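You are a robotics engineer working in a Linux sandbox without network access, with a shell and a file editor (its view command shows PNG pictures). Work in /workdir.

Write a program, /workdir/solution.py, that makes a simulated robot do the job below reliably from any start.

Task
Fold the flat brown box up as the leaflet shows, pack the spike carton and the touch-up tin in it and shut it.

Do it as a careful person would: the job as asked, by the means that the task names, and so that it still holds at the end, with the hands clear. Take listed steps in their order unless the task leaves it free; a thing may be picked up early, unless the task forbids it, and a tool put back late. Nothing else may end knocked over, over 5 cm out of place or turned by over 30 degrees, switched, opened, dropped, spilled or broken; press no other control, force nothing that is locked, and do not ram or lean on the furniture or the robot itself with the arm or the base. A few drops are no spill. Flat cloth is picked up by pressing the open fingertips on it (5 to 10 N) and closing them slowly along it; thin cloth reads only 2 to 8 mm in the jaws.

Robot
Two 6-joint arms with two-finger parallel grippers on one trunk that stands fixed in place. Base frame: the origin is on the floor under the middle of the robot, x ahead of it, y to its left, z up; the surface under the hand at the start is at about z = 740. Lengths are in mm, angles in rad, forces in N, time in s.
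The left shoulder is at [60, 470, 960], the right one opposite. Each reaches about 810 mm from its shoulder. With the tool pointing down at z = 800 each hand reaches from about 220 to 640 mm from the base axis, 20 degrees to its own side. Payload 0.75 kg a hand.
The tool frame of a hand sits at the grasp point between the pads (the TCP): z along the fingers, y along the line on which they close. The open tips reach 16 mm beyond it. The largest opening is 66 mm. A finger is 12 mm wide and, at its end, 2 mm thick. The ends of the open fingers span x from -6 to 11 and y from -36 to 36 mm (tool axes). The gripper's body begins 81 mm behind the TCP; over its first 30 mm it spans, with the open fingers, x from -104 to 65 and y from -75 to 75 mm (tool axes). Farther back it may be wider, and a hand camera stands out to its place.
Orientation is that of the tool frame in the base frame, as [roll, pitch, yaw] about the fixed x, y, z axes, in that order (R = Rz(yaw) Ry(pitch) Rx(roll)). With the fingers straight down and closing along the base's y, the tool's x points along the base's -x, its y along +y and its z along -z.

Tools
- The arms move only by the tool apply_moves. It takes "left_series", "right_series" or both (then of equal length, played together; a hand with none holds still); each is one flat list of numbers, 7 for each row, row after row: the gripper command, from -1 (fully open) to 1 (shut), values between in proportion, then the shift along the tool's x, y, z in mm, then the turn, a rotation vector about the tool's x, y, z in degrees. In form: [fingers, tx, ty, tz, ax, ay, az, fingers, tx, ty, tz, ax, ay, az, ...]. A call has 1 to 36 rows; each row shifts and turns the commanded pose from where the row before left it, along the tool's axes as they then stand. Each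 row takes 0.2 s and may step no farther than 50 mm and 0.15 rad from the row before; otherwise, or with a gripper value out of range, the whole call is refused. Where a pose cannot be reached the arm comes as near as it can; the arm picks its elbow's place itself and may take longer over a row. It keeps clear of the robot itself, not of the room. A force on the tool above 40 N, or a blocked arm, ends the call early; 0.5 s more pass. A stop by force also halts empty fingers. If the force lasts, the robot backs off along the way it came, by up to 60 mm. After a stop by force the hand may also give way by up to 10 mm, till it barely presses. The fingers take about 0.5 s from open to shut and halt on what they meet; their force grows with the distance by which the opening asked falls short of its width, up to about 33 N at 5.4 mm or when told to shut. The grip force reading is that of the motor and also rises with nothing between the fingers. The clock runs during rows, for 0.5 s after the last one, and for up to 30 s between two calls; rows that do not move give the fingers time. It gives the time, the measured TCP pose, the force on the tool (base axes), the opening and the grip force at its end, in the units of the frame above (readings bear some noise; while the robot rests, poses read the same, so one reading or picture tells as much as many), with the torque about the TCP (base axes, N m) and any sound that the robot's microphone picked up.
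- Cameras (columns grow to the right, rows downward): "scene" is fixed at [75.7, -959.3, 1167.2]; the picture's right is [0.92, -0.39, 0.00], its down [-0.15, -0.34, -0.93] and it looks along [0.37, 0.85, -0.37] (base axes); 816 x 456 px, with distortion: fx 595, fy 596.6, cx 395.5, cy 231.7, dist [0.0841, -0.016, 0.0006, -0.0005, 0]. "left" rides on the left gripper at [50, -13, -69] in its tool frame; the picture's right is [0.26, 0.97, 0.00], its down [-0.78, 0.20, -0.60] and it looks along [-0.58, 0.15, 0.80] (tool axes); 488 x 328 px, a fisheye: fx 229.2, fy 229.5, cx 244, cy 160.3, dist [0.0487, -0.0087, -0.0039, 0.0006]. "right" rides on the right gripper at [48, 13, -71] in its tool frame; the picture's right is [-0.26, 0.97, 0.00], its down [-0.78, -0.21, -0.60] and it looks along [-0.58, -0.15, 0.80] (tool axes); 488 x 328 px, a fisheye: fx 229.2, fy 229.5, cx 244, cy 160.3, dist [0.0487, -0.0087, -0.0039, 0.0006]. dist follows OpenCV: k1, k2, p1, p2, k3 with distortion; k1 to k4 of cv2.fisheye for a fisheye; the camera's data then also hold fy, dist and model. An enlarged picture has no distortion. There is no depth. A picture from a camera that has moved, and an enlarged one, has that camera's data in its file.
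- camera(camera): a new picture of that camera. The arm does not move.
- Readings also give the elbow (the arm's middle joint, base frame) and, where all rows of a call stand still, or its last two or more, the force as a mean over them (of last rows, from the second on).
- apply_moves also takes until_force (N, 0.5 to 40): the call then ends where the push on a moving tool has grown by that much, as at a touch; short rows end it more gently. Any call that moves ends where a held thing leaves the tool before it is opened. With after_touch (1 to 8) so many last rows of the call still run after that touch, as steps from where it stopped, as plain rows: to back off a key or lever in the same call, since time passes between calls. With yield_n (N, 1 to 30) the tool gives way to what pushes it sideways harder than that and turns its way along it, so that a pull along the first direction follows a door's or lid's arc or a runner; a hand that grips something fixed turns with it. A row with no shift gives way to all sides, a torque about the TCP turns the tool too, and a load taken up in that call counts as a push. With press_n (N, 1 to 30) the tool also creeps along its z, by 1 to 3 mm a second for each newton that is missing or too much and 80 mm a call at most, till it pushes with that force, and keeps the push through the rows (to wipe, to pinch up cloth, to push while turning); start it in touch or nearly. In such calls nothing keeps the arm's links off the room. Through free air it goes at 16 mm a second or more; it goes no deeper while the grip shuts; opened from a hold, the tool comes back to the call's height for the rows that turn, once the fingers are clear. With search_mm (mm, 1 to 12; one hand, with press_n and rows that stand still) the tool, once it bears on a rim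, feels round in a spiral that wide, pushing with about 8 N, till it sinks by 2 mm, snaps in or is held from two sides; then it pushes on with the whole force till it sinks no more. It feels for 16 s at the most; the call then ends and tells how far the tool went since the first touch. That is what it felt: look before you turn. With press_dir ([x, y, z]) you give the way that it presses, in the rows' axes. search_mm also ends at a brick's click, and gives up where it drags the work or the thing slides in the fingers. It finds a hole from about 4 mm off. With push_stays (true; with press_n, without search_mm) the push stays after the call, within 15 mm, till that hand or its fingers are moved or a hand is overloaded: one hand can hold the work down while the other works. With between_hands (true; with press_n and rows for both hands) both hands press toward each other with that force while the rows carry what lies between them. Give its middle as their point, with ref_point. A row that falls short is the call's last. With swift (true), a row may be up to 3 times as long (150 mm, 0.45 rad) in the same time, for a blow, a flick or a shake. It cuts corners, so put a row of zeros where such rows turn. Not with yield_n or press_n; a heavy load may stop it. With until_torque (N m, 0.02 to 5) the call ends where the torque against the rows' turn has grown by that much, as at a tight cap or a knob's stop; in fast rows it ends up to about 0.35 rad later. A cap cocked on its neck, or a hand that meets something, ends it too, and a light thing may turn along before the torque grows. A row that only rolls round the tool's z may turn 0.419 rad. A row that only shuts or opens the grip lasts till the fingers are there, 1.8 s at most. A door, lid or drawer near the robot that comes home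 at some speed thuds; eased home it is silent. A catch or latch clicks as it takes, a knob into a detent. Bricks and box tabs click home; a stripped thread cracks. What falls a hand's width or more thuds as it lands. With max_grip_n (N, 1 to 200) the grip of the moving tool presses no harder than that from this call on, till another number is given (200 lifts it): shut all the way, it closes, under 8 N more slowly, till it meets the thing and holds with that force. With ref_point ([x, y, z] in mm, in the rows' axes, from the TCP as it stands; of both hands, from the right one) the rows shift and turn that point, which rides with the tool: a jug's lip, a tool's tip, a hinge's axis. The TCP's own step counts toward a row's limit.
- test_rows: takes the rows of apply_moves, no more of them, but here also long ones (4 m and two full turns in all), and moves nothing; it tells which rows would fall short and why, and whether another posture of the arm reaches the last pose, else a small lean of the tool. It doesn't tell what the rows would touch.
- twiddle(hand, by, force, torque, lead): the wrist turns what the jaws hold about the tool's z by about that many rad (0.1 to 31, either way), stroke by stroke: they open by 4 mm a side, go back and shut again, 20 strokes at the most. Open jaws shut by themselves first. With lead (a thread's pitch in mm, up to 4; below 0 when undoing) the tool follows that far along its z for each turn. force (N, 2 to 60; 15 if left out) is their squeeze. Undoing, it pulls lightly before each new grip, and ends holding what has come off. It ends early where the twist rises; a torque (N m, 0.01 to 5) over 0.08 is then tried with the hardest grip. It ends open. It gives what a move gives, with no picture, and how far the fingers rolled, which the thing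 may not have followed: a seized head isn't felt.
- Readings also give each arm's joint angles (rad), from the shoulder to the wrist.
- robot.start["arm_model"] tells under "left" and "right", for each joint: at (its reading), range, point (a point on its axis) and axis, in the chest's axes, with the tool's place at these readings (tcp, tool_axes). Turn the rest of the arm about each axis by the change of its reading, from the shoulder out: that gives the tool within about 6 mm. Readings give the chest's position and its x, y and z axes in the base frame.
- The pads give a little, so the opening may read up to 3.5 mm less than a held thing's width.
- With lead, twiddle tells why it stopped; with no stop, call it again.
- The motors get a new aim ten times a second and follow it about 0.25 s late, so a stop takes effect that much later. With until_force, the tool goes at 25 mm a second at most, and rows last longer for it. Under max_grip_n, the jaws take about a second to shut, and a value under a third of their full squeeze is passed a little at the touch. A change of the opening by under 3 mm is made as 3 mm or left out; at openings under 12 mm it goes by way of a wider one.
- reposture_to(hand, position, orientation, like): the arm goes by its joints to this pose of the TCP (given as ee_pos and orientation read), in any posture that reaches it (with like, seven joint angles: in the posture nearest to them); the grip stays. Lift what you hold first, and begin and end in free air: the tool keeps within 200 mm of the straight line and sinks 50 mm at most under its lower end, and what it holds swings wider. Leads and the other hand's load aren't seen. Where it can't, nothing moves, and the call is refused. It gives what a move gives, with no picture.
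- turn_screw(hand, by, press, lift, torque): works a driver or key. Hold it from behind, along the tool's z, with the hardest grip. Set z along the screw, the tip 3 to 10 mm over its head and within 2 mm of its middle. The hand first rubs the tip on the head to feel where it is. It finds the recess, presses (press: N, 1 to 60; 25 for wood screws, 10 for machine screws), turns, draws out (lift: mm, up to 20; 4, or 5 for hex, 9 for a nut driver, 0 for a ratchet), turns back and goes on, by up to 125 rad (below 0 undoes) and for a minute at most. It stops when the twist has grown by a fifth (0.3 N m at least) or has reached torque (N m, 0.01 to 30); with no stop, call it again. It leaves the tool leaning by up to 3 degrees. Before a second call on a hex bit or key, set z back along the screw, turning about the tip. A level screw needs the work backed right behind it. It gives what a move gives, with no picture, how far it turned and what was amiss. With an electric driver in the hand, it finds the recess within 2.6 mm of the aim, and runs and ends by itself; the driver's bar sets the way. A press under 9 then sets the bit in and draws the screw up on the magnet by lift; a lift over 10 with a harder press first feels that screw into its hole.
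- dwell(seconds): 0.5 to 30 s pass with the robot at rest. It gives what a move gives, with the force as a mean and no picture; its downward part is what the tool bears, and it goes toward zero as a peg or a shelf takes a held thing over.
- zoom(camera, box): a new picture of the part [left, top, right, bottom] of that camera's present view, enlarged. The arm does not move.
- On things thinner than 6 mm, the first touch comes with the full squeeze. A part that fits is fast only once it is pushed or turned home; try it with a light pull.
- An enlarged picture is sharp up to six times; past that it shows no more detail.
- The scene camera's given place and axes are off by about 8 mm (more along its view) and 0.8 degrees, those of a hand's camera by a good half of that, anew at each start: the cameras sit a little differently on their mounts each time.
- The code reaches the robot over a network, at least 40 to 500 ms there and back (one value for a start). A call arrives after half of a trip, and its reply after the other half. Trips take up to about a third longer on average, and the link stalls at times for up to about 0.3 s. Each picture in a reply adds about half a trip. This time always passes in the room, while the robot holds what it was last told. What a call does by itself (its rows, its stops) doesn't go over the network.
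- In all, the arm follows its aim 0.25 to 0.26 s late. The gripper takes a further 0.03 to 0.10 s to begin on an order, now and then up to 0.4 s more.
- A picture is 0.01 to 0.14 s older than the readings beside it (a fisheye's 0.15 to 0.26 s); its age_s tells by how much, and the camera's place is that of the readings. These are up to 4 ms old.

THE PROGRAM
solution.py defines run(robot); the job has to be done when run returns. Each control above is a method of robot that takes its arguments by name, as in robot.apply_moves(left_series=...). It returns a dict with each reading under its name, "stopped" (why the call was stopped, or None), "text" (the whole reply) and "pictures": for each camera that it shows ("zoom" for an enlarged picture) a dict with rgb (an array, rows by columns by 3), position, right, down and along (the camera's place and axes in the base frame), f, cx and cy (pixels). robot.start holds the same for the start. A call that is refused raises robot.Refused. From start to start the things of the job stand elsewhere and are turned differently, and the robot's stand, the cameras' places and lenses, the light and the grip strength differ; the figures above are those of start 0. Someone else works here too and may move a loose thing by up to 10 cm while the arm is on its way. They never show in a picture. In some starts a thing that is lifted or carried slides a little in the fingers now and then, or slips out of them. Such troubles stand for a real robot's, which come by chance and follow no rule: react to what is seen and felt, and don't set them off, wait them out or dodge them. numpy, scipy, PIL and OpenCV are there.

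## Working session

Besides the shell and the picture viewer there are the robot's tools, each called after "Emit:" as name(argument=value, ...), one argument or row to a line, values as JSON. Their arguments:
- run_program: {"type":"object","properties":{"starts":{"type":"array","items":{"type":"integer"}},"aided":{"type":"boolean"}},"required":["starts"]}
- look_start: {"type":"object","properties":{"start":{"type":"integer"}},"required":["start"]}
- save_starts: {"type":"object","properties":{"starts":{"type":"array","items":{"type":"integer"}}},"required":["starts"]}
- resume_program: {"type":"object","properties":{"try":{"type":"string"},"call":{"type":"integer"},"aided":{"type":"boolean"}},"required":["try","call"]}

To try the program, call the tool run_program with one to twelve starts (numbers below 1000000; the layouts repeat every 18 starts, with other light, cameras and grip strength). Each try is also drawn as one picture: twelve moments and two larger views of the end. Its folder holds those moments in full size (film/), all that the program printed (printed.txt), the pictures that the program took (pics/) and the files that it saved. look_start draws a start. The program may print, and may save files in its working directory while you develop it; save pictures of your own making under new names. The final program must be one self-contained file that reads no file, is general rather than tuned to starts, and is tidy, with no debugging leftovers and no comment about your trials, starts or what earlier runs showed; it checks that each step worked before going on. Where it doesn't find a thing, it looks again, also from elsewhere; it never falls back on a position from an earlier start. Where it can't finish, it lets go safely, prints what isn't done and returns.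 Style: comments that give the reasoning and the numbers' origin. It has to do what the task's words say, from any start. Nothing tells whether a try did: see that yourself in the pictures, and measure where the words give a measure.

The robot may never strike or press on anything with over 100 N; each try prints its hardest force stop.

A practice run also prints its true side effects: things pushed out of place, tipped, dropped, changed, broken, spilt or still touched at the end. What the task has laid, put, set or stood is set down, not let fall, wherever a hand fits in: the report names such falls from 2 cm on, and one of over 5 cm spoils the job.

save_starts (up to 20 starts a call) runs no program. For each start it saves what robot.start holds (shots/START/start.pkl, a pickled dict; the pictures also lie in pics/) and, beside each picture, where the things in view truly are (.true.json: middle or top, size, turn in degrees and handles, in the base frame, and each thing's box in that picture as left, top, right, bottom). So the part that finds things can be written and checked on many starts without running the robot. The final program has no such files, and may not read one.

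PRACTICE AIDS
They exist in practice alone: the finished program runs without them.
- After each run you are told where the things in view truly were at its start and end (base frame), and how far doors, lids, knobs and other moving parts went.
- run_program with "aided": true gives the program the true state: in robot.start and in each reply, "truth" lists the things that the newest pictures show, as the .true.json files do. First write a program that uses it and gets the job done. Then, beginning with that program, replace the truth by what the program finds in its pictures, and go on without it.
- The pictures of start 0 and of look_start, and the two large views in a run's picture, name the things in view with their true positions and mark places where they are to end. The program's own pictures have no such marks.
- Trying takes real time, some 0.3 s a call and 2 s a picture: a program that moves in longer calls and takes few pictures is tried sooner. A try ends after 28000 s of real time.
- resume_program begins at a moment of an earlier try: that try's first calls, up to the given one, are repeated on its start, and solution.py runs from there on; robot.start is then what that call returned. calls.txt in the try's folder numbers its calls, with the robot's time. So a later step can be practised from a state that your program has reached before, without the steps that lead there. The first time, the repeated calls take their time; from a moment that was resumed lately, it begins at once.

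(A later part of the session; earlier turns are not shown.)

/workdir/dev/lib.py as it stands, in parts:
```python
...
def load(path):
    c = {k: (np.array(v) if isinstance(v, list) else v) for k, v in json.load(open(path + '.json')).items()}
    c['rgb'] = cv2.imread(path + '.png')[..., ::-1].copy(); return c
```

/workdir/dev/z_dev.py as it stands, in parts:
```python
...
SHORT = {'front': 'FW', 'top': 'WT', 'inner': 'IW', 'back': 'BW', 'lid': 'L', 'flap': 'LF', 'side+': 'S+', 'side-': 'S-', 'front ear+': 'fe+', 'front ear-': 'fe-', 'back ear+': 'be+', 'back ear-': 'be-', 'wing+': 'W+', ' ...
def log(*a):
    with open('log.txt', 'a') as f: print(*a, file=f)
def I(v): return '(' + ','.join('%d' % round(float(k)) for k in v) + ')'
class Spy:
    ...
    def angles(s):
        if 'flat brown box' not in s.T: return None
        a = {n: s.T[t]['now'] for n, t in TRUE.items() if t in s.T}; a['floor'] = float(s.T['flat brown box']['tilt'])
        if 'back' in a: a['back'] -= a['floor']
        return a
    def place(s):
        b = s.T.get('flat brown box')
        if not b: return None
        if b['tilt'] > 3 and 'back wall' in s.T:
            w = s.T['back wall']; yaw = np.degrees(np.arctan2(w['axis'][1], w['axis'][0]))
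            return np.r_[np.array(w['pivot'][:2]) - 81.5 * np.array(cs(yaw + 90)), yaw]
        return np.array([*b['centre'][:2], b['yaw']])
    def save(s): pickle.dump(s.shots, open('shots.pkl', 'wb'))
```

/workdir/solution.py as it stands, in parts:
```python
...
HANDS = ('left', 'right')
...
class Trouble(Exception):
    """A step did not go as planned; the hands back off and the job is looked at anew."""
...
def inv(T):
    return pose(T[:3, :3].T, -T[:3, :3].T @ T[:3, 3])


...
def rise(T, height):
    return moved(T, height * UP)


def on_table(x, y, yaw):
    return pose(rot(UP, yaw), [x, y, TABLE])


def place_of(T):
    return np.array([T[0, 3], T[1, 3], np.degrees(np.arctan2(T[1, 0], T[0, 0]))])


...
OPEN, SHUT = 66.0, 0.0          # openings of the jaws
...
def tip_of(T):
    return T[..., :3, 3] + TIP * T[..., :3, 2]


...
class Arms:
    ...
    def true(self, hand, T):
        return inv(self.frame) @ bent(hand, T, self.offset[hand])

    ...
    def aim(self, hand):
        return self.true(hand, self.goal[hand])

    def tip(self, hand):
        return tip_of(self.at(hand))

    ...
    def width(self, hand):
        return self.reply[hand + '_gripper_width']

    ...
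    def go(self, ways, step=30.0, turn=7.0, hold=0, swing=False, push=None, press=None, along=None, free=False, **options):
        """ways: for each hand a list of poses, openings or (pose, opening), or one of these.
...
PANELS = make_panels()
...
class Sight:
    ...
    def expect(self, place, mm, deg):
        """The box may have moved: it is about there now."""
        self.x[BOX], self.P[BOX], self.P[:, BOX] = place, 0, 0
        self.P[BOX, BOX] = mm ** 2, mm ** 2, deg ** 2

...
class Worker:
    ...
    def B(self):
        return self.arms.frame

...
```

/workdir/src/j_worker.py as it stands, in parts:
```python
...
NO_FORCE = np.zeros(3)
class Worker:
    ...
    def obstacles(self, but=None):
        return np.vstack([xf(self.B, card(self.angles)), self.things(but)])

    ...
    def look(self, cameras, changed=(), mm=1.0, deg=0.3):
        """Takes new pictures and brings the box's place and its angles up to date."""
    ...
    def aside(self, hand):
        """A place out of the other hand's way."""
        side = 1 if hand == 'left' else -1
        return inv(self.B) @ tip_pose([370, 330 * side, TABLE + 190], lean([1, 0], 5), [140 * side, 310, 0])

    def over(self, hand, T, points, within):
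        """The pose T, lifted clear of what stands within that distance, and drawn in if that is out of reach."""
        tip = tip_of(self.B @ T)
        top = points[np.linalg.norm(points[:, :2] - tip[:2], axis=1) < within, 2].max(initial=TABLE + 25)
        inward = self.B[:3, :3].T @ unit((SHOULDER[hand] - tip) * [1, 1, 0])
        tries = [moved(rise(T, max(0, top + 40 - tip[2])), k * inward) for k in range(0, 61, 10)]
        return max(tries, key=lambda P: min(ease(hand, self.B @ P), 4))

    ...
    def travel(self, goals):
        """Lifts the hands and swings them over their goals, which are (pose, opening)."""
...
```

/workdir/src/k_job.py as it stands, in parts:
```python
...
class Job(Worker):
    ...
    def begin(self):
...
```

```bash
cd /workdir; cat src/j_worker.py src/k_job.py
```

```text
# ---------------------------------------------------------------- looking and getting about

NO_FORCE = np.zeros(3)


class Worker:
    """What all steps share: the state of the box, looking, moving between places, holding the card down."""

    def __init__(self, robot):
        self.arms = Arms(robot)
        self.sight = Sight(robot, self.arms)
        self.go, self.aim, self.tip = self.arms.go, self.arms.aim, self.arms.tip
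        self.angles = dict.fromkeys(PANELS, 0.0)
        self.items, self.fixtures, self.bench = {}, np.zeros((0, 3)), None

    @property
    def B(self):
        return self.arms.frame

    def note(self, *words):
        pass

    def things(self, but=None):
        """Points of all that stands on the bench beside the box."""
        return np.vstack([self.fixtures] + [xf(T, ITEM_POINTS[name]) for name, T in self.items.items() if name != but])

    def obstacles(self, but=None):
        return np.vstack([xf(self.B, card(self.angles)), self.things(but)])

    # ---- looking

    def survey(self, places):
        """Both hands look from high above the bench, and so does the scene camera."""
        views = []
        for tip, toward, tilt, closing in places:
            flips = {h: np.array([1, 1 if h == 'left' else -1, 1]) for h in HANDS}
            self.go({h: (inv(self.B) @ tip_pose(tip * f + TABLE * UP, lean(toward * f[:2], tilt), closing * f[[1, 0, 2]]), OPEN)
                     for h, f in flips.items()}, swing=True, step=40, hold=1)
            views += [self.sight.view(h) for h in HANDS]
        return views + [self.sight.view('scene')]

    def find(self, views):
        """Searches the whole bench for the box. End for end it looks much alike, so both ways are fitted."""
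        coarse = search_box(views[:4] + views[-1:], self.angles, np.arange(260, 620, 25), np.arange(-350, 251, 25), np.arange(0, 360, 12))
        best = 0.0, None
        for guess in coarse, place_of(on_table(*coarse) @ MIDDLE @ on_table(0, 0, 180) @ inv(MIDDLE)):
            near = [value + np.arange(-3, 4) * step for value, step in zip(guess, (10, 10, 3))]
            self.sight.expect(search_box(views, self.angles, *near), 20, 5)
            x, P, _, quality = self.sight.fit(views, self.angles, {}, (34, 24, 16, 10, 6, 4))
            best = max(best, (agreement(quality), (x, P)), key=lambda entry: entry[0])
        if best[0] < 0.6:
            raise Trouble('the box is not to be seen')
        self.sight.accept(*best[1], views)

    def read_angles(self, views, names):
        pass

    def look(self, cameras, changed=(), mm=1.0, deg=0.3):
        """Takes new pictures and brings the box's place and its angles up to date."""
        views = [self.sight.view(name) for name in cameras]
        self.sight.loosen(mm, deg)
        self.read_angles(views, changed)
        doubts = {name: 3.0 for name, angle in self.angles.items() if abs(angle) > 2}
        x, P, angles, quality = self.sight.fit(views, self.angles, doubts, (30, 20, 12, 8, 5, 4) if mm > 8 else (16, 10, 6, 4))
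        self.note('look', cameras, quality, x, angles)
        if agreement(quality) < 0.5:
            raise Trouble('the box is not where it was')
        self.sight.accept(x, P, views)
        return views

    # ---- moving

    def aside(self, hand):
        """A place out of the other hand's way."""
        side = 1 if hand == 'left' else -1
        return inv(self.B) @ tip_pose([370, 330 * side, TABLE + 190], lean([1, 0], 5), [140 * side, 310, 0])

    def over(self, hand, T, points, within):
        """The pose T, lifted clear of what stands within that distance, and drawn in if that is out of reach."""
        tip = tip_of(self.B @ T)
        top = points[np.linalg.norm(points[:, :2] - tip[:2], axis=1) < within, 2].max(initial=TABLE + 25)
        inward = self.B[:3, :3].T @ unit((SHOULDER[hand] - tip) * [1, 1, 0])
        tries = [moved(rise(T, max(0, top + 40 - tip[2])), k * inward) for k in range(0, 61, 10)]
        return max(tries, key=lambda P: min(ease(hand, self.B @ P), 4))

    def clearance(self, way, openings, points):
        """The least margin along a list of poses for both hands, which are passed by the joints."""
        worst = 99.0
        for a, b in zip(way, way[1:]):
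            balls = {}
            for h in HANDS:
                ends = joints(h, self.B @ a[h]), joints(h, self.B @ b[h])
                balls[h] = body(h, np.array([tool_at(h, q) for q in np.linspace(*ends, 9)[1:]]), openings[h])
                if a[h] is not b[h]:
                    worst = min(worst, room(balls[h]).min(), gap(balls[h], points).min(), balls[h][:, 0, 2].min() - TABLE - 30)
            worst = min(worst, *(gap(left, right) - 5 for left, right in zip(*balls.values())))
        return worst

    def travel(self, goals):
        """Lifts the hands and swings them over their goals, which are (pose, opening)."""
        points, here = self.obstacles(), {h: self.aim(h) for h in HANDS}
        openings = {h: goals[h][1] if h in goals else self.arms.opening[h] for h in HANDS}
        mix = lambda left, right: {'left': left['left'], 'right': right['right']}
        best = -999.0, None
        for within in 90, 250:
            a, b, c = ({h: self.over(h, where(h), points, within) if h in goals else here[h] for h in HANDS}
                       for where in (here.get, lambda h: goals[h][0], self.aside))
            for way in [a, b], [a, mix(b, a), b], [a, mix(a, b), b], [a, mix(c, a), mix(c, b), b], [a, mix(a, c), mix(b, c), b], [a, c, b]:
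                if best[0] < 8:
                    best = max(best, (self.clearance(way, openings, points), way), key=lambda entry: entry[0])
        self.note('travel', best[0])
        first, *rest = best[1]
        if any(apart(first[h], here[h], 1, 1) > 1 for h in goals):
            self.go({h: first[h] for h in goals}, push=dict.fromkeys(goals, NO_FORCE), step=20)
        self.go({h: [(poses[h], openings[h]) for poses in rest] for h in goals}, swing=True, step=40, hold=1)

    def reach(self, goals, eye):
        """Travels, looks with that hand's camera to aim anew, and lowers the hands onto their goals."""
        self.travel(goals)
        before = self.B
        self.look([eye])
        if apart(before, self.B, 14, 4) > 1:
            raise Trouble('the box has moved')
        self.go(goals, step=20, free=True)

    def hold(self, hand, force):
        """Comes down gently, then presses the card onto the bench."""
        self.go({hand: self.aim(hand)}, press=3, along=-UP, hold=6)
        self.go({hand: [self.aim(hand)] * 6}, press=force, along=-UP, hold=6)

    def release(self, hand):
        """Takes off the sideways push first and the weight slowly, or the fingertip would drag the card."""
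        self.go({hand: [self.aim(hand)] * 2}, push={hand: self.arms.force(hand) * UP})
        self.go({hand: [rise(self.aim(hand), z) for z in (1, 2, 3, 4, 6, 8)]}, push={hand: NO_FORCE})
        self.go({hand: rise(self.aim(hand), 30)}, step=10, free=True)

    def trace(self, hand, keys, **options):
        """One call for each key pose, so that the card has time to give."""
        for key in keys:
            self.go({hand: key}, **options)
            self.note('.', hand)

    def inspect(self, hands, changed=(), mm=4.0, deg=1.5):
        """Lifts the hands off the work and looks at what came of it."""
        points = self.obstacles()
        self.go({h: rise(self.over(h, self.aim(h), points, 90), 15) for h in hands}, push=dict.fromkeys(hands, NO_FORCE), step=20, hold=1)
        return self.look([*hands[:1], 'scene'], changed, mm, deg)

    # ---- moving the box and the items

    def slide(self, to):
        """Presses on the flat card with 8 N a hand, at which the fingertips just hold, and takes it along."""
        m, spots = plan_slide(self.B, self.angles, self.things(), to)
        if not spots:
            raise Trouble('the box is out of reach')
        self.note('slide', m, place_of(to), {h: y for h, (y, _) in spots.items()})
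        B = self.B
        at = lambda h, P: inv(B) @ pose(spots[h][1], xf(P, [0, spots[h][0], CARD]) - TIP * spots[h][1][:, 2])
        self.reach({h: (rise(at(h, B), 12), SHUT) if h in spots else (self.aside(h), OPEN) for h in HANDS}, next(iter(spots)))
        self.go({h: self.aim(h) for h in spots}, press=3, hold=5)
        self.go({h: [self.aim(h)] * 3 for h in spots}, press=8, hold=4)
        off = {h: np.r_[(self.tip(h) - tip_of(at(h, B)))[:2], (self.aim(h) - at(h, B))[2, 3]] for h in spots}
        self.go({h: [moved(at(h, gliding(B, to, share)), off[h]) for share in (0.2, 0.4, 0.6, 0.8, 1)] for h in spots},
                push={h: 3 * unit(tip_of(at(h, to)) - tip_of(at(h, B)) + 1e-6) for h in spots}, step=8, press=8)
        lag = {h: (tip_of(self.aim(h)) - self.tip(h)) * [1, 1, 0] for h in spots}
        if max(map(np.linalg.norm, lag.values())) > 4:
            self.go({h: moved(self.aim(h), lag[h]) for h in spots}, step=4, hold=2, press=8)
        here = {h: moved(self.aim(h), self.tip(h) - tip_of(self.aim(h))) for h in spots}
        self.go({h: [rise(here[h], z) for z in (2, 4, 8)] for h in spots}, push=dict.fromkeys(spots, NO_FORCE), step=14)
        self.go({h: rise(here[h], 40) for h in spots}, step=14, free=True)
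        self.sight.suppose(self.B @ inv(B) @ to if len(spots) == 2 else moved(B, (to - B)[:3] @ [0, next(iter(spots.values()))[0], 0, 1]))
        self.inspect(list(spots), mm=15, deg=5)

    def see_item(self, name, hand, within):
        """Looks for an item near its last place with a hand's camera."""
        found = locate_item([self.sight.view(hand)], name, self.items[name][:3, 3], within)
        self.note('item', name, found)
        if found is None:
            raise Trouble(f'the {name} is not where it was')
        moved_by, self.items[name] = np.linalg.norm((found - self.items[name])[:2, 3]), found
        return moved_by

    def carry(self, name, targets):
        """Takes an item to one of the targets (base frame) and sets it down."""
        width = ITEM_WIDTH[name]
        for _ in range(3):
            m, plan = plan_carry(name, self.items[name], targets, self.obstacles(name))
            if not plan:
                raise Trouble(f'the {name} is out of reach')
            hand, grip, way = plan
            self.note('carry', name, m, hand, place_of(way[-1]))
            self.travel({hand: (inv(self.B) @ rise(way[0] @ grip, 75), OPEN), OTHER[hand]: (self.aside(OTHER[hand]), OPEN)})
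            before = self.items[name]
            if self.see_item(name, hand, 120) < 15 and (name == TIN or apart(before, self.items[name], 99, 8) < 1):
                break
        change = self.items[name] @ inv(before) if name == CARTON else pose(np.eye(3), (self.items[name] - before)[:3, 3])
        tools = [inv(self.B) @ T @ grip for T in [change @ way[0], change @ way[1], *way[2:]]]
        self.go({hand: rise(tools[0], 28)}, step=15, free=True)
        self.go({hand: rise(tools[0], self.lies_on_card(name) * CARD)}, step=8, free=True)
        self.go({hand: SHUT}, hold=2, max_grip_n=20)
        self.note('grip', hand)
        if abs(self.arms.width(hand) - width + 1) > 4:
            raise Trouble(f'the {name} is not in the jaws')
        self.go({hand: tools[1:-1]}, step=20, carrying=True, free=True)
        self.items[name] = way[-1]
        self.go({hand: rise(tools[-1], 6)}, step=8, carrying=True, free=True)
        self.go({hand: self.aim(hand)}, press=2, along=-UP, hold=5, carrying=True)
        self.note('down', hand)
        self.go({hand: [min(width + 10, OPEN)] * 2}, push={hand: NO_FORCE}, max_grip_n=200)
        self.go({hand: rise(self.aim(hand), 80)}, step=12, hold=1)
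        self.see_item(name, hand, 60)

    def lies_on_card(self, name):
        return cdist(xf(self.B, card(self.angles, above=-9))[:, :2], xf(self.items[name], ITEM_POINTS[name])[:, :2]).min() < 10

    def make_room(self, first):
        """Parks the items where they are out of the way of the box at this station and at all later ones."""
        names = list(STATIONS)[list(STATIONS).index(first):]
        stops = [self.B] + [station(name, self.B) for name in names]
        outlines = [card(SHAPES[name], above=-9)[::2] for name in names]
        passed = [xf(gliding(A, B, share), outline) for A, B, outline in zip(stops, stops[1:], outlines) for share in (0, 0.25, 0.5, 0.75)]
        # At a station the fingers work up to 30 mm beyond the card's edge.
        slack = np.minimum(distance_map(np.vstack(passed)) - 15, distance_map(np.vstack(list(map(xf, stops[1:], outlines)))) - 32)
        for name in CARTON, TIN:
            cells = (xf(self.items[name], ITEM_POINTS[name])[:, [1, 0]] - [BENCH_Y[0], BENCH_X[0]]) / 5
            if pick(slack, cells).min() > -6:
                continue
            other = TIN if name == CARTON else CARTON
            space = np.min([slack, self.bench - 10, distance_map(xf(self.items[other], ITEM_POINTS[other])) - 25], 0)
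            best = -99.0, None
            for score, place in parking_places(name, self.items[name], space)[:6]:
                targets = [place, place @ pose(rot(UP, 180), 0)] if name == CARTON else [place]
                if score > best[0]:
                    m = plan_carry(name, self.items[name], targets, self.obstacles(name))[0]
                    best = max(best, (score + min(m - 5, 0), targets), key=lambda entry: entry[0])
            self.note('park', name, best[0])
            self.carry(name, best[1])

# ---------------------------------------------------------------- the job, step by step

class Job(Worker):
    """A crease keeps about 0.6 of the angle to which it is bent and held for 3 s, so all are bent too far."""

    def begin(self):
        views = self.survey(SURVEY)
        for h in HANDS:
            self.sight.mount([view for view in views if view.name == h])
        self.find(views)
        for name in CARTON, TIN:
            self.items[name] = locate_item(views, name)
        self.bench, self.fixtures = bench_map(views, np.vstack([xf(self.B, card({}, above=-9)), self.things()]))

    def ready(self, plan, where, need):
        """The plan for a step; unless it has that margin where the box lies, the box is moved to its station."""
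        self.make_room(where)
        for tries in range(4):
            m, how = plan(self.B, self.angles, self.things())
            to = station(where, self.B)
            if m >= need or apart(self.B, to, 8, 2.5) < 1 or tries == 3:
                break
            self.slide(to) if self.angles['back'] < 10 else self.lower(to)
        self.note('plan', m, how)
        if not how:
            raise Trouble('out of reach')
        return how

    def feel_bench(self, hand, at, out, tilt):
        """Sets the outer fingertip on the bench and takes the height from that."""
        self.go({hand: self.aim(hand)}, press=4, along=-UP, hold=12)
        at.level += self.tip(hand)[2] - tip_of(at(out, 0, tilt)[0])[2]
        self.note('level', at.level)

    def fold(self, name, where, force, presses, peak=135):
        """Folds a side, a wing or the flap up.

        No fingertip gets under flat card. Pushed hard at the edge it holds by friction, though, and lifts
        the panel far enough for the crease to keep a bend. Then it goes behind and sweeps the panel over."""
        hand, at, holder = self.ready(partial(plan_fold, name=name), where, 6)
        other, out, r = OTHER[hand], at.out, at.depth
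        self.reach({hand: at(r + 12, 18), other: (rise(holder, 22), SHUT)}, hand)
        self.hold(other, 24)
        if self.angles[name] < 10:
            self.feel_bench(hand, at, r, 12)
            self.go({hand: at(r - 1, 0)}, press=3, along=-UP, push={hand: -0.45 * force * out}, step=1.5, hold=2)
            at.level += self.tip(hand)[2] - tip_of(at(r, 0)[0])[2]
            self.note('edge', hand)
            self.go({hand: at(r - 3, 0), other: self.aim(other)}, step=0.5, hold=1,
                    push={hand: -force * out, other: self.arms.force(other) + 0.5 * force * out})
            self.note('push', hand)
            lift = ((2, 4), (5, 5), (8, 6), (11, 7), (14, 8), (17, 9), (20, 9), (24, 9), (28, 9), (33, 9), (39, 8), (46, 6))
            self.go({hand: [at.arc(angle, r - inward, 2) for angle, inward in lift]}, step=2.6, hold=3,
                    push={hand: -force * (cs(35)[0] * out + cs(35)[1] * UP) + 5 * UP})
            self.note('lifted', hand)
            self.go({hand: at.arc(50, r + 2, 4)}, push={hand: -2 * out}, step=2)
            self.go({hand: at(r + 14, 30)}, push={hand: NO_FORCE}, step=10, free=True)
        self.go({hand: at(r + 10, 5)}, step=10)
        self.note('set', hand)
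        r -= 14
        self.go({hand: [at.arc(angle, r) for angle in range(15, 76, 10)]}, push={hand: -4 * out}, step=10)
        # Past the upright the jaws close, so that the inner finger stays off the card.
        sweep = [at.arc(angle, r, 0, np.interp(angle, [75, 135], [12, 30]), np.interp(angle, [85, 125], [OPEN, 25]))
                 for angle in range(85, peak + 1, 10)]
        self.go({hand: sweep}, push={hand: -5 * unit(UP + out)}, step=10, hold=0 if presses else 18)
        self.note('over', hand)
        for newtons, rows in presses:
            self.go({hand: [self.aim(hand)] * 3}, press=newtons, along=-UP - 0.5 * out, hold=rows)
            self.note('pressed', hand)
        self.go({hand: sweep[:0:-1]}, push={hand: NO_FORCE}, step=5)
        self.go({hand: [at(26, r + 4), at(36, r + 4), at(36, 75)]}, step=10, free=True)
        self.release(other)
        self.inspect([hand, other], [name] + [ear + name[-1] for ear in ('front ear', 'back ear') if name.startswith('side')])

    def ear(self, name):
        """Pushing an ear would bend the side instead, so the jaws take it and turn it about its crease."""
        hand, grip, holder = self.ready(partial(plan_ear, name=name), 'ears', 6)
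        other, start = OTHER[hand], float(np.clip(self.angles[name], -27, 90))
        self.reach({hand: (grip(start, 0), OPEN), other: (rise(holder, 22), SHUT)}, hand)
        self.hold(other, 20)
        start = max(start, -6)
        self.go({hand: [(grip(max(start - 12, self.angles[name]), 0), 30), (grip(start, 0), SHUT)]}, hold=2)
        self.note('grip', hand)
        self.go({hand: [grip(angle, 3 * (angle > 60)) for angle in np.arange(141, start, -7)[::-1]]}, turn=8, hold=22)
        self.note('over', hand)
        self.go({hand: [grip(angle, 6) for angle in range(134, 83, -7)] + [26]}, turn=8, hold=2)
        self.release(other)
        self.inspect([hand, other], [name, 'side' + name[-1]])

    def front(self):
        """Raises the front wall and rolls the inner wall over the ears and down.

        Of two creases in a row, the one that breaks first takes all the bend. The wall top's has to be
        that one, or the inner wall comes down short of its slots."""
        hand, at, holder = self.ready(plan_front, 'ears', 6)
        other, out = OTHER[hand], at.out
        keys = lambda *each: [at(*key) for key in each]
        self.reach({hand: at(119, 18, 22), other: (rise(holder, 22), SHUT)}, hand)
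        self.hold(other, 22)
        self.feel_bench(hand, at, 107, 22)
        self.go({hand: at(106, 0, 22)}, press=3, along=-UP, push={hand: -2 * out}, step=1.5, hold=2)
        self.go({hand: self.aim(hand)}, press=5, along=-out, hold=4)
        self.note('push', hand)
        self.go({hand: rise(self.aim(hand), 68)}, press=5, along=-out, push={hand: 2 * UP}, step=2)
        self.note('lift', hand)
        self.go({hand: self.aim(hand)}, press=5, along=-out, hold=14)
        self.go({hand: keys((104, 50, 22), (120, 30, 22), (124, 6, 30))}, push={hand: NO_FORCE}, step=12)
        self.note('set', hand)
        self.trace(hand, keys((100, 6, 30), (84, 10, 30), (68, 19, 30), (50, 32, 28), (33, 52, 24, 60), (20, 72, 22, 50), (4, 80, 20, 45)),
                   push={hand: -3 * out}, step=6)
        self.trace(hand, keys((-6, 80, 20, 45), (-14, 77, 20, 45), (-22, 72, 20, 45)), push={hand: -7 * out - 3 * UP}, step=4)
        self.trace(hand, keys((-28, 64, 20, 45), (-30, 57, 20, 45)), push={hand: -2 * out - 8 * UP}, step=4, hold=6)
        self.trace(hand, keys((-20, 56, 20, 45), (-10, 56, 20, 45)), push={hand: 2 * out - 8 * UP}, step=4, hold=6)
        self.go({hand: keys((0, 75, 20, 45), (25, 95, 20, 45), (25, 115, 20, 45), (85, 105, 40, 50), (95, 60, 40, 50), (90, 37, 40, 50))},
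                push={hand: NO_FORCE}, step=14)
        self.note('back', hand)
        # One fingertip raises the front wall while the other rolls the inner wall down; then both pinch.
        self.trace(hand, [at(away, 37, 40, 50) for away in (50, 30, 18, 9)], push={hand: -3 * out - UP}, step=6)
        self.trace(hand, keys((7, 34, 30, 50), (6, 31, 20, 50)), push={hand: -2 * out - 4 * UP}, step=4, turn=4)
        self.trace(hand, keys((4, 26, 12, 42), (3, 18, 5, 36), (3, 8, 0, 32), (3, 6, 0, 24), (2, 6, 0, 16)),
                   push={hand: -out - 5 * UP}, step=3, turn=4)
        self.go({hand: SHUT}, push={hand: -2 * out}, hold=6)
        self.note('pinch', hand)
        self.go({hand: 40}, push={hand: NO_FORCE}, hold=3)
        self.release(other)
        self.inspect([hand, other], ['front', 'top', 'inner'])

    def lock(self):
        """Presses the wall top level with the flank of the shut fingers, so that the tabs click home."""
        hand, at = self.ready(plan_lock, 'ears' if self.angles['back'] < 10 else 'shut', 6)
        self.reach({hand: (at(-60, 72), SHUT), OTHER[hand]: (self.aside(OTHER[hand]), OPEN)}, hand)
        for newtons, rows in (3, 14), (8, 6), (14, 6), (19, 10):
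            self.go({hand: [self.aim(hand)] * 3}, press=newtons, along=-UP, hold=rows)
            self.note('press', hand)
        self.release(hand)
        self.inspect([hand], ['top', 'inner'])

    def tip_tray(self):
        """Bends the back wall's crease: the wall is held down and the tray is tipped up against it.

        The box then rests on its lid, so that wings and flap can be folded on the bench."""
        hand, R, holder = self.ready(plan_tip, 'lid', 99)
        other, forward = OTHER[hand], np.array([0.0, 1, 0])
        at = lambda tray, out: pose(R, on_front(tray, out) - TIP * R[:, 2])
        self.reach({hand: (at(0, 20), SHUT), other: (rise(holder, 22), SHUT)}, hand)
        self.hold(other, 18)
        self.go({hand: at(0, 3)}, step=5, free=True)
        self.go({hand: [self.aim(hand)] * 3}, press=5, along=forward, hold=4)
        trays = [0, 15, 30, 45, 60, 75, 90, 90, 75, 60, 45]
        for start, end in zip(trays, trays[1:]):
            # The push leads the wall's normal by 12 degrees, which keeps the fingertip from sliding off.
            c, s = cs((start + end) / 2 + 12)
            self.go({hand: moved(self.aim(hand), on_front(end) - on_front(start))}, press=6 if end >= start else 3, step=5,
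                    along=c * forward - s * UP, push={hand: 1.5 * (end > start) * (s * forward + c * UP)}, hold=15 * (start == end))
            self.note('tray', hand)
        self.go({hand: moved(self.aim(hand), 30 * (UP - forward))}, push={hand: NO_FORCE}, step=8)
        self.release(other)
        self.angles['floor'] = 36.0
        self.inspect([hand, other], ['floor', 'back'])

    def lower(self, to=None):
        """Takes the tray by a side wall, lays it down, which raises the lid, and moves the box if need be."""
        change = np.eye(4) if to is None else inv(self.B) @ to
        m, plan = plan_lower(self.B, self.angles, self.things(), change)
        if not plan:
            raise Trouble('the tray is out of reach')
        (hand, grip), tray = plan, self.angles['floor']
        at = lambda angle: placed({'floor': angle})['floor'] @ grip
        self.reach({hand: (at(tray) @ pose(np.eye(3), [0, 0, -35]), 50), OTHER[hand]: (self.aside(OTHER[hand]), OPEN)}, hand)
        self.go({hand: at(tray)}, step=10, free=True)
        self.go({hand: SHUT}, hold=3)
        self.note('grip', hand)
        self.trace(hand, [at(share * tray) for share in (0.67, 0.33, 0) if tray > 3], step=8, turn=4, free=True)
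        if to is not None:
            self.go({hand: change @ at(0)}, step=8, turn=3, free=True)
            self.sight.suppose(self.B @ change)
        self.go({hand: 40}, hold=3)
        self.angles.update(floor=0.0, back=self.angles['back'] + 0.9 * tray)
        self.inspect([hand], ['floor', 'back'], 10, 4)

    def pack(self, name):
        """The carton goes lengthwise to one side, the tin beside it, both well behind where the flap tucks in."""
        self.ready(partial(plan_pack, name=name, start=self.items[name], carton=self.items[CARTON]), 'shut', 3)
        self.carry(name, berths(self.B, name, self.items[CARTON]))

    def packed(self, name):
        x, y, _ = xf(inv(self.B) @ self.items[name], ITEM_POINTS[name]).T
        return abs(x).max() < 69 and y.min() > -50 and y.max() < 70

    def shut(self):
        """One hand brings the lid over from behind; the other keeps the box from sliding, then tucks the flap in."""
        rear, fork_at, bar = self.ready(plan_shut, 'shut', 8)
        hand = OTHER[rear]
        self.reach({rear: (fork_at(on_lid(self.angles['back'], 0, 135) + [0, 30, -20]), OPEN), hand: (bar(-107, 42, 45), SHUT)}, hand)
        self.go({hand: bar(-87, 42, 45)}, step=5, free=True)
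        self.note('ready', hand, rear)
        closing = (45, 7, 135), (60, 8, 130), (74, 9, 120), (86, 11, 85), (90, 16, 65), (90, 28, 62), (90, 42, 60)
        self.go({rear: [fork_at(on_lid(*key)) for key in closing]}, step=6, hold=3, free=True)
        self.note('close', rear)
        self.go({rear: [fork_at(on_lid(90, lid, 58)) for lid in (52, 64)]}, step=3, hold=8, free=True)
        self.note('close', rear)
        self.go({hand: bar(-102, 42, 45)}, step=3, free=True)
        self.go({hand: [bar(-127, 50, 45), bar(-114, 64, 20)]}, step=10, free=True)
        self.go({hand: bar(-112, 64, 20)}, free=True)
        self.note('up', hand, rear)
        for y in -92, -80, -72, -68:
            pushed = min(self.tip(rear)[1] + 33 * cs(38)[0] - 83, 8)
            self.go({hand: bar(y + pushed, 64, 20)}, step=3, hold=2, free=True)
            self.note('tuck', hand, rear)
        top, tuck = self.aim(rear), self.aim(hand)
        for down in 5, 10, 14, 17:
            self.go({hand: rise(tuck, -min(down, 8)), rear: rise(top, -down)}, step=2, hold=2, free=True)
            self.note('down', hand, rear)
        self.go({hand: [bar(-77, 66, 20), bar(-102, 80, 20), bar(-102, 110, 20), bar(-47, 110, 20)]}, step=8, free=True)
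        self.go({hand: bar(-47, 80, 20)}, step=6)
        for newtons in 3, 6:
            self.go({hand: [self.aim(hand)] * 3}, press=newtons, along=-UP, hold=14)
            self.note('press', hand)
        self.go({rear: moved(self.aim(rear), [0, 40, 50])}, push={rear: NO_FORCE}, step=8)
        self.release(hand)
        self.angles.update(back=90.0, lid=90.0, flap=90.0)
        self.inspect([hand, rear], ['back', 'lid'], 10, 4)

    def steps(self):
        """(what, whether it is done, how), in the leaflet's order."""
        a = self.angles
        near, far = ('-', '+') if self.B[1, 1] > 0 else ('+', '-')
        for tag, where in (near, 'near side'), (far, 'far side'):
            yield where, lambda: a['side' + tag] > 83, partial(self.fold, 'side' + tag, where, 15, ((12, 4), (18, 32)))
        for name in 'back ear' + near, 'back ear' + far, 'front ear' + near, 'front ear' + far:
            yield name, lambda: a[name] > 68, partial(self.ear, name)
        yield 'front wall', lambda: a['front'] > 75 and a['top'] + a['inner'] > 160, self.front
        yield 'tabs', lambda: 'click' in self.arms.heard, self.lock
        yield 'back wall', lambda: a['floor'] + a['back'] > 20, self.tip_tray
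        for name in 'wing' + near, 'wing' + far:
            yield name, lambda: a[name] > 86, partial(self.fold, name, 'lid', 14, ((6, 4), (9, 16)))
        yield 'flap', lambda: a['flap'] > 50, partial(self.fold, 'flap', 'lid', 14, (), 105)
        yield 'lid up', lambda: a['floor'] < 8, lambda: self.lower(station('shut', self.B))
        yield 'tabs again', lambda: a['top'] > 84, self.lock
        for name in CARTON, TIN:
            yield name, lambda: self.packed(name), partial(self.pack, name)
        yield 'lid shut', lambda: a['lid'] > 80, self.shut
```

```bash
cd /workdir; cat dev/z_dev.py dev/x2.py dev/vlib.py dev/mk.sh dev/last.sh dev/mont.py
```

```text
# ================================================================ development only
import pickle, time, traceback
np.set_printoptions(precision=1, suppress=True, linewidth=200)
TRUE = {'front': 'front wall', 'top': 'wall top', 'inner': 'inner wall', 'back': 'back wall', 'lid': 'lid', 'flap': 'lid flap',
        'side+': 'right side', 'side-': 'left side', 'front ear+': 'right front ear', 'front ear-': 'left front ear',
        'back ear+': 'right back ear', 'back ear-': 'left back ear', 'wing+': 'right lid wing', 'wing-': 'left lid wing'}
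SHORT = {'front': 'FW', 'top': 'WT', 'inner': 'IW', 'back': 'BW', 'lid': 'L', 'flap': 'LF', 'side+': 'S+', 'side-': 'S-', 'front ear+': 'fe+', 'front ear-': 'fe-', 'back ear+': 'be+', 'back ear-': 'be-', 'wing+': 'W+', 'wing-': 'W-', 'floor': 'T'}
def log(*a):
    with open('log.txt', 'a') as f: print(*a, file=f)
def I(v): return '(' + ','.join('%d' % round(float(k)) for k in v) + ')'
class Spy:
    def __init__(s, robot):
        s.robot, s.start, s.T, s.n, s.shots, s.last = robot, robot.start, {}, 0, [], robot.start; s.take(robot.start)
    def take(s, r):
        for t in r.get('truth') or []: s.T[t['name'].replace('flat brown box ', '')] = t
    def __getattr__(s, name):
        def call(*a, **k):
            r = getattr(s.robot, name)(*a, **k); s.n += 1; s.take(r)
            if name == 'camera':
                s.shots.append(dict(n=s.n, name=k['camera'], picture=r['pictures'][k['camera']], angles=s.angles(), place=s.place(), T=dict(s.T),
                                    read={q: s.last[q] for q in s.last if q.endswith(('_ee_pos', '_orientation', '_gripper_width'))}))
            elif name != 'zoom': s.last = r
            return r
        return call
    def angles(s):
        if 'flat brown box' not in s.T: return None
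        a = {n: s.T[t]['now'] for n, t in TRUE.items() if t in s.T}; a['floor'] = float(s.T['flat brown box']['tilt'])
        if 'back' in a: a['back'] -= a['floor']
        return a
    def place(s):
        b = s.T.get('flat brown box')
        if not b: return None
        if b['tilt'] > 3 and 'back wall' in s.T:
            w = s.T['back wall']; yaw = np.degrees(np.arctan2(w['axis'][1], w['axis'][0]))
            return np.r_[np.array(w['pivot'][:2]) - 81.5 * np.array(cs(yaw + 90)), yaw]
        return np.array([*b['centre'][:2], b['yaw']])
    def save(s): pickle.dump(s.shots, open('shots.pkl', 'wb'))
def run(robot):
    spy = Spy(robot); W = Worker(spy)
    try:
        t = time.time(); views = W.survey(); t1 = time.time(); W.find(views)
        log('box', place_of(W.B), 'true', spy.place(), 'time %.0f %.0f' % (t1 - t, time.time() - t1)); log(W.sight.x[3:9], W.sight.x[9:21], W.sight.x[21:])
    except Exception: log(traceback.format_exc())
    spy.save()
import sys, json, os, glob, pickle, time
sys.path.insert(0,'/workdir/dev')
from mont import mont
for f_ in sorted(glob.glob('/workdir/src/[a-h]_*.py')): exec(compile(open(f_).read(), f_, 'exec'))
np.set_printoptions(precision=1, suppress=True, linewidth=200)
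def start(i):
    st=pickle.load(open(f'/workdir/shots/{i}/start.pkl','rb')); T={}
    for f in glob.glob(f'/workdir/shots/{i}/pics/*.true.json'):
        T.update({t['name']:t for t in json.load(open(f))['things']})
    return st,T
def draw(v,B,ang,k=1):
    im=cv2.resize(v.lens['rgb'][...,::-1],None,fx=k,fy=k,interpolation=cv2.INTER_CUBIC)
    P,uv,n,sc=v.outline(B,placed(ang))
    if len(uv):
        off,found,could=v.edges(uv,n,4)
        for p,f,c in zip(uv,found,could):
            cv2.circle(im,tuple(int(16*((x+.5)*k-.5)) for x in np.clip(p,-999,9999)),20,(0,255,0) if f else (0,0,255) if c else (255,128,0),-1,cv2.LINE_AA,4)
    return im
class FakeArms:
    def __init__(s): s.frame=np.eye(4); s.offset={h:np.zeros(6) for h in HANDS}; s.cur=None
    def read(s,h): r=s.cur['read']; return pose(Rotation.from_euler('xyz',r[h+'_orientation']).as_matrix(),r[h+'_ee_pos'])
class FakeRobot:
    def __init__(s,A): s.A=A
    def camera(s,camera): return {'pictures':{camera:s.A.cur['picture']}}
class Replay:
    def __init__(s,run):
        s.dir=sorted(glob.glob(f'/workdir/runs/{run}'))[-1]; s.shots=pickle.load(open(s.dir+'/shots.pkl','rb')); s.A=FakeArms(); s.S=Sight(FakeRobot(s.A),s.A)
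        s.views=[s.view(k) for k in range(7)]
        for h in HANDS: s.S.mount([v for v in s.views if v.name==h])
        s.S.expect(s.shots[0]['place'],20,5); x,P,_,s.q=s.S.fit(s.views,{},{},(34,26,18,12,8,5,4)); s.S.accept(x,P,s.views)
    def view(s,k): s.A.cur=s.shots[k]; return s.S.view(s.shots[k]['name'])
#!/bin/bash
# mk.sh [dev parts]: src/* plus dev parts -> solution.py
cd /workdir; cat src/[a-z]_*.py > solution.py; for f in "$@"; do cat dev/$f >> solution.py; done; python3 -m py_compile solution.py && python3 -m pyflakes solution.py 2>/dev/null | head
#!/bin/bash
# last.sh [n runs] [cols] [width]: logs of the newest runs and montage of their pictures
ds=$(ls -d /workdir/runs/*/ | sort | tail -${1:-1}); f=""
for d in $ds; do echo $d; cat $d/log.txt | cut -c1-${W:-220}; grep -A30 Traceback $d/printed.txt; f="$f $(ls $d/pics/*.png | grep -v /000_)"; done
[ -n "$(echo $f)" ] && python3 /workdir/dev/mont.py ${2:-3} ${3:-520} $f
import sys, glob, cv2, numpy as np
def mont(files, out, cols=3, w=540):
    ims=[cv2.imread(f) if isinstance(f,str) else f for f in files]
    ims=[cv2.resize(i,(w,int(i.shape[0]*w/i.shape[1])),interpolation=cv2.INTER_AREA if i.shape[1]>w else cv2.INTER_CUBIC) for i in ims]
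    for i,f in zip(ims,files):
        if isinstance(f,str): cv2.putText(i,f.split('/')[-1][:-4],(3,14),0,0.5,(0,255,255),1)
    rows=[]
    for a in range(0,len(ims),cols):
        r=ims[a:a+cols]; h=max(i.shape[0] for i in r)
        r=[np.pad(i,((0,h-i.shape[0]),(0,0),(0,0))) for i in r]+[np.zeros((h,w,3),np.uint8)]*(cols-len(r))
        rows.append(np.hstack(r))
    m=np.vstack(rows); m=(255*(m/255.)**0.7).astype(np.uint8)
    cv2.imwrite(out,m)
if __name__=='__main__':
    mont(sys.argv[3:], '/tmp/m.png', int(sys.argv[1]), int(sys.argv[2]))
```

```bash
cd /workdir; cat > src/l_run.py <<'EOF'

    # ---- the whole job

    def recover(self):
        """Lets go, lifts the hands and looks at everything anew."""
        for h in HANDS:
            try:
                self.go({h: rise(self.aim(h), 25)}, push={h: NO_FORCE}, step=6, max_grip_n=200)
                self.go({h: self.over(h, self.aim(h), self.obstacles(), 120)}, step=12)
            except Trouble:
                pass
        self.travel({h: (self.aside(h), OPEN) for h in HANDS})
        self.sight.expect(place_of(self.B), 30, 8)
        self.look([*HANDS, 'scene'], list(PANELS), 30, 8)

    def work(self):
        for what, done, how in self.steps():
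            for _ in range(4):
                if done():
                    break
                self.note('step', what)
                try:
                    how()
                except Trouble as trouble:
                    self.note('trouble', trouble)
                    self.recover()
            if not done():
                raise Trouble(f'not done: {what}')
        self.travel({h: (self.aside(h), OPEN) for h in HANDS})
EOF
cat > dev/x3.py <<'EOF'
import glob, copy
CFG = dict(resume=None, stop=None, truth=True, quiet=())
class Stop(Exception): pass
class Dev(Job):
    def __init__(s, spy):
        s.spy, s.shown, s.states, s.t0 = spy, {}, {}, time.time()
        if CFG['resume']:
            run, n = CFG['resume']; d = sorted(glob.glob(f'/workdir/runs/{run}*'))[-1]
            st = pickle.load(open(d + '/states.pkl', 'rb'))[n]; spy.start = st['arms']['reply']; spy.last = spy.start
            Job.__init__(s, spy); spy.n = n; spy.T = st['T']; s.first = st['what']
            s.arms.__dict__.update(st['arms']); s.sight.__dict__.update(st['sight']); s.__dict__.update(st['job'])
        else: Job.__init__(s, spy); s.first = None
    def keep(s, what):
        s.states[s.spy.n] = copy.deepcopy(dict(what=what, T=s.spy.T, arms={k: v for k, v in s.arms.__dict__.items() if k != 'robot'},
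            sight={k: v for k, v in s.sight.__dict__.items() if k not in ('robot', 'arms')},
            job={k: v for k, v in s.__dict__.items() if k not in ('spy', 'shown', 'states', 't0', 'arms', 'sight', 'go', 'aim', 'tip', 'first')}))
    def steps(s):
        on = s.first is None
        for step in Job.steps(s):
            on = on or step[0] == s.first
            if step[0] == CFG['stop']: s.keep(step[0]); log(s.spy.n, 'STOP', step[0]); raise Stop()
            if on: yield step
    def status(s):
        a = s.spy.angles(); out = []
        if a:
            for k, v in a.items():
                if abs(v - s.shown.get(k, 0)) > 1.5: out.append('%s=%d' % (SHORT[k], round(v))); s.shown[k] = v
            p = s.spy.place(); q = s.shown.get('place')
            if q is None or np.hypot(*(p - q)[:2]) > 1.5 or abs((p[2] - q[2] + 180) % 360 - 180) > 0.7:
                out.append('box' + I(p) + ('' if q is None else 'd' + I(place_of(inv(on_table(*q)) @ on_table(*p))))); s.shown['place'] = p
            for name in CARTON, TIN:
                if name in s.spy.T:
                    t = s.spy.T[name]; c = np.r_[t.get('centre', t.get('top')), t.get('yaw', 0) * (name == CARTON), t.get('tilt', 0)]
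                    if np.abs(c - s.shown.get(name, 0)).max() > 2: out.append(name[-3:] + I(c)); s.shown[name] = c
        if s.arms.heard != s.shown.get('heard', ''): out.append('HEARD ' + s.arms.heard[len(s.shown.get('heard', '')):]); s.shown['heard'] = s.arms.heard
        return ' '.join(out)
    def note(s, what, *w):
        if what == 'step': s.keep(w[0]); log('\n%d ==== %s  t=%.0f real=%.0f' % (s.spy.n, w[0], s.arms.reply['t'], time.time() - s.t0)); return
        if what == 'travel' and w[0] >= 8: return
        if what == 'look':
            cams, q, x, ang = w; p = s.spy.place(); a = s.spy.angles()
            txt = '%s %s' % (''.join(c[0] for c in cams), ','.join('%.2f/%d' % k for k in q))
            if p is not None: txt += ' err' + I(np.r_[(x[:3] - p)[:2], (x[2] - p[2] + 180) % 360 - 180])
            txt += ' d' + I(place_of(inv(s.B) @ on_table(*x[:3])))
            if a: txt += ''.join(' %s%+d' % (SHORT[k], round(v - a[k])) for k, v in ang.items() if k in a and abs(v - a[k]) > 3.5)
        elif what == 'plan':
            how = w[1]; txt = 'm=%.0f ' % w[0]
            if how: txt += how[0] + ''.join(' along%s side%d flip%d' % (I(k.origin[:2]), k.side, k.flip) for k in how if isinstance(k, Across))
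        else:
            txt = ''
            for k in w:
                if isinstance(k, str) and k in HANDS:
                    txt += ' %s%s%s w%d f%s' % (k[0].upper(), I(s.tip(k)), I(s.tip(k) - tip_of(s.aim(k))), round(s.arms.width(k)), I(s.B[:3, :3].T @ s.arms.reply[k + '_ft_force']))
                elif isinstance(k, np.ndarray): txt += ' ' + I(place_of(k) if k.ndim == 2 else k)
                else: txt += ' %.1f' % k if isinstance(k, float) else ' ' + str(k)
        log(s.spy.n, what, txt.strip(), '|', s.status())
    def read_angles(s, views, names):
        if CFG['truth']: s.angles.update({k: v if abs(v) > 1.5 else 0.0 for k, v in s.spy.angles().items()})
        else: Job.read_angles(s, views, names)
def run(robot):
    spy = Spy(robot); J = Dev(spy)
    try:
        if not CFG['resume']:
            J.begin(); log('begin', I(place_of(J.B)), {k[-3:]: None if T is None else I(place_of(T)) for k, T in J.items.items()}, '|', J.status())
        J.work(); log('DONE', J.status())
    except Stop: pass
    except Exception: log(traceback.format_exc()[-1200:])
    J.keep('end'); log('end n=%d t=%.0f real=%.0f' % (spy.n, J.arms.reply['t'], time.time() - J.t0))
    pickle.dump(J.states, open('states.pkl', 'wb')); spy.save()
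EOF
cat > dev/mk.sh <<'EOF'
#!/bin/bash
# mk.sh ["python for CFG.update(...)"] [extra dev file]: src/* plus dev parts -> solution.py
cd /workdir; cat src/[a-z]_*.py dev/z_dev.py dev/x3.py $2 > solution.py; echo "CFG.update($1)" >> solution.py; python3 -m py_compile solution.py
EOF
cat > dev/lg.sh <<'EOF'
#!/bin/bash
# lg.sh [n runs]: logs of the newest runs
for d in $(ls -d /workdir/runs/*/ | sort | tail -${1:-1}); do echo $d; cut -c1-${W:-200} $d/log.txt; grep -A30 Traceback $d/printed.txt; done
EOF
chmod +x dev/lg.sh; dev/mk.sh "stop='back ear-'"; python3 - <<'EOF'
import json,glob
for f in glob.glob('/workdir/shots/3/pics/*scene*.true.json'):
    for t in json.load(open(f))['things']: print({k:v for k,v in t.items() if k not in('box',)})
EOF
```

```text
{'name': 'flat brown box', 'centre': [442.0, 9.0, 742.0], 'size': [173.0, 163.0, 3.0], 'yaw': -164.0, 'tilt': 0, 'foot_top_z': [740.0, 743.0]}
{'name': 'spike carton', 'centre': [620.0, 271.0, 750.0], 'size': [95.0, 50.0, 20.0], 'yaw': 24.0, 'tilt': 0, 'foot_top_z': [740.0, 760.0]}
{'name': 'flat brown box inside', 'top': [442.0, 8.0, 743.0], 'size': [146.0, 126.0], 'yaw': -164.0}
{'name': 'touch-up tin', 'centre': [347.0, 264.0, 750.0], 'size': [54.0, 54.0, 21.0], 'yaw': 120.0, 'tilt': 0, 'foot_top_z': [740.0, 761.0]}
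{'name': 'flat brown box right side', 'centre': [333.0, -23.0, 742.0], 'moves': 'turns', 'axis': [-0.28, 0.96, 0.0], 'pivot': [359.0, -15.0, 742.0], 'now': -0.0, 'shut_open': [90.0, 0.0]}
{'name': 'flat brown box right front ear', 'centre': [303.0, 81.0, 742.0], 'handles': [[301.0, 103.0, 742.0]], 'moves': 'turns', 'axis': [0.96, 0.28, 0.0], 'pivot': [311.0, 52.0, 742.0], 'now': -0.0, 'shut_open': [90.0, 0.0]}
{'name': 'flat brown box right back ear', 'centre': [364.0, -126.0, 742.0], 'handles': [[375.0, -146.0, 742.0]], 'moves': 'turns', 'axis': [-0.96, -0.28, 0.0], 'pivot': [355.0, -98.0, 742.0], 'now': -0.0, 'shut_open': [90.0, 0.0]}
{'name': 'flat brown box inner wall', 'centre': [395.0, 170.0, 742.0], 'handles': [[389.0, 187.0, 742.0]], 'moves': 'turns', 'axis': [0.96, 0.28, 0.0], 'pivot': [402.0, 145.0, 742.0], 'now': 0.0, 'shut_open': [90.0, 0.0]}
{'name': 'flat brown box wall top', 'centre': [403.0, 142.0, 742.0], 'moves': 'turns', 'axis': [0.96, 0.28, 0.0], 'pivot': [404.0, 138.0, 742.0], 'now': -0.0, 'shut_open': [90.0, 0.0]}
{'name': 'flat brown box front wall', 'centre': [411.0, 113.0, 742.0], 'moves': 'turns', 'axis': [0.96, 0.28, 0.0], 'pivot': [419.0, 88.0, 742.0], 'now': 0.0, 'shut_open': [90.0, 0.0]}
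{'name': 'flat brown box back wall', 'centre': [473.0, -94.0, 742.0], 'moves': 'turns', 'axis': [-0.96, -0.28, 0.0], 'pivot': [465.0, -69.0, 742.0], 'now': -0.1, 'shut_open': [90.0, 0.0]}
{'name': 'flat brown box right lid wing', 'centre': [404.0, -225.0, 741.0], 'handles': [[392.0, -242.0, 741.0]], 'moves': 'turns', 'axis': [-0.28, 0.96, 0.0], 'pivot': [423.0, -217.0, 741.0], 'now': -0.0, 'shut_open': [90.0, 0.0]}
{'name': 'flat brown box left front ear', 'centre': [520.0, 144.0, 742.0], 'handles': [[503.0, 163.0, 742.0]], 'moves': 'turns', 'axis': [0.96, 0.28, 0.0], 'pivot': [529.0, 117.0, 742.0], 'now': -0.0, 'shut_open': [90.0, 0.0]}
{'name': 'flat brown box left side', 'centre': [551.0, 41.0, 742.0], 'moves': 'turns', 'axis': [0.28, -0.96, 0.0], 'pivot': [525.0, 34.0, 742.0], 'now': -0.0, 'shut_open': [90.0, 0.0]}
{'name': 'flat brown box lid', 'centre': [502.0, -193.0, 741.0], 'moves': 'turns', 'axis': [-0.96, -0.28, 0.0], 'pivot': [480.0, -120.0, 741.0], 'now': 0.1, 'shut_open': [90.0, 0.0]}
{'name': 'flat brown box left back ear', 'centre': [581.0, -62.0, 742.0], 'handles': [[577.0, -87.0, 742.0]], 'moves': 'turns', 'axis': [-0.96, -0.28, 0.0], 'pivot': [573.0, -33.0, 742.0], 'now': -0.0, 'shut_open': [90.0, 0.0]}
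```

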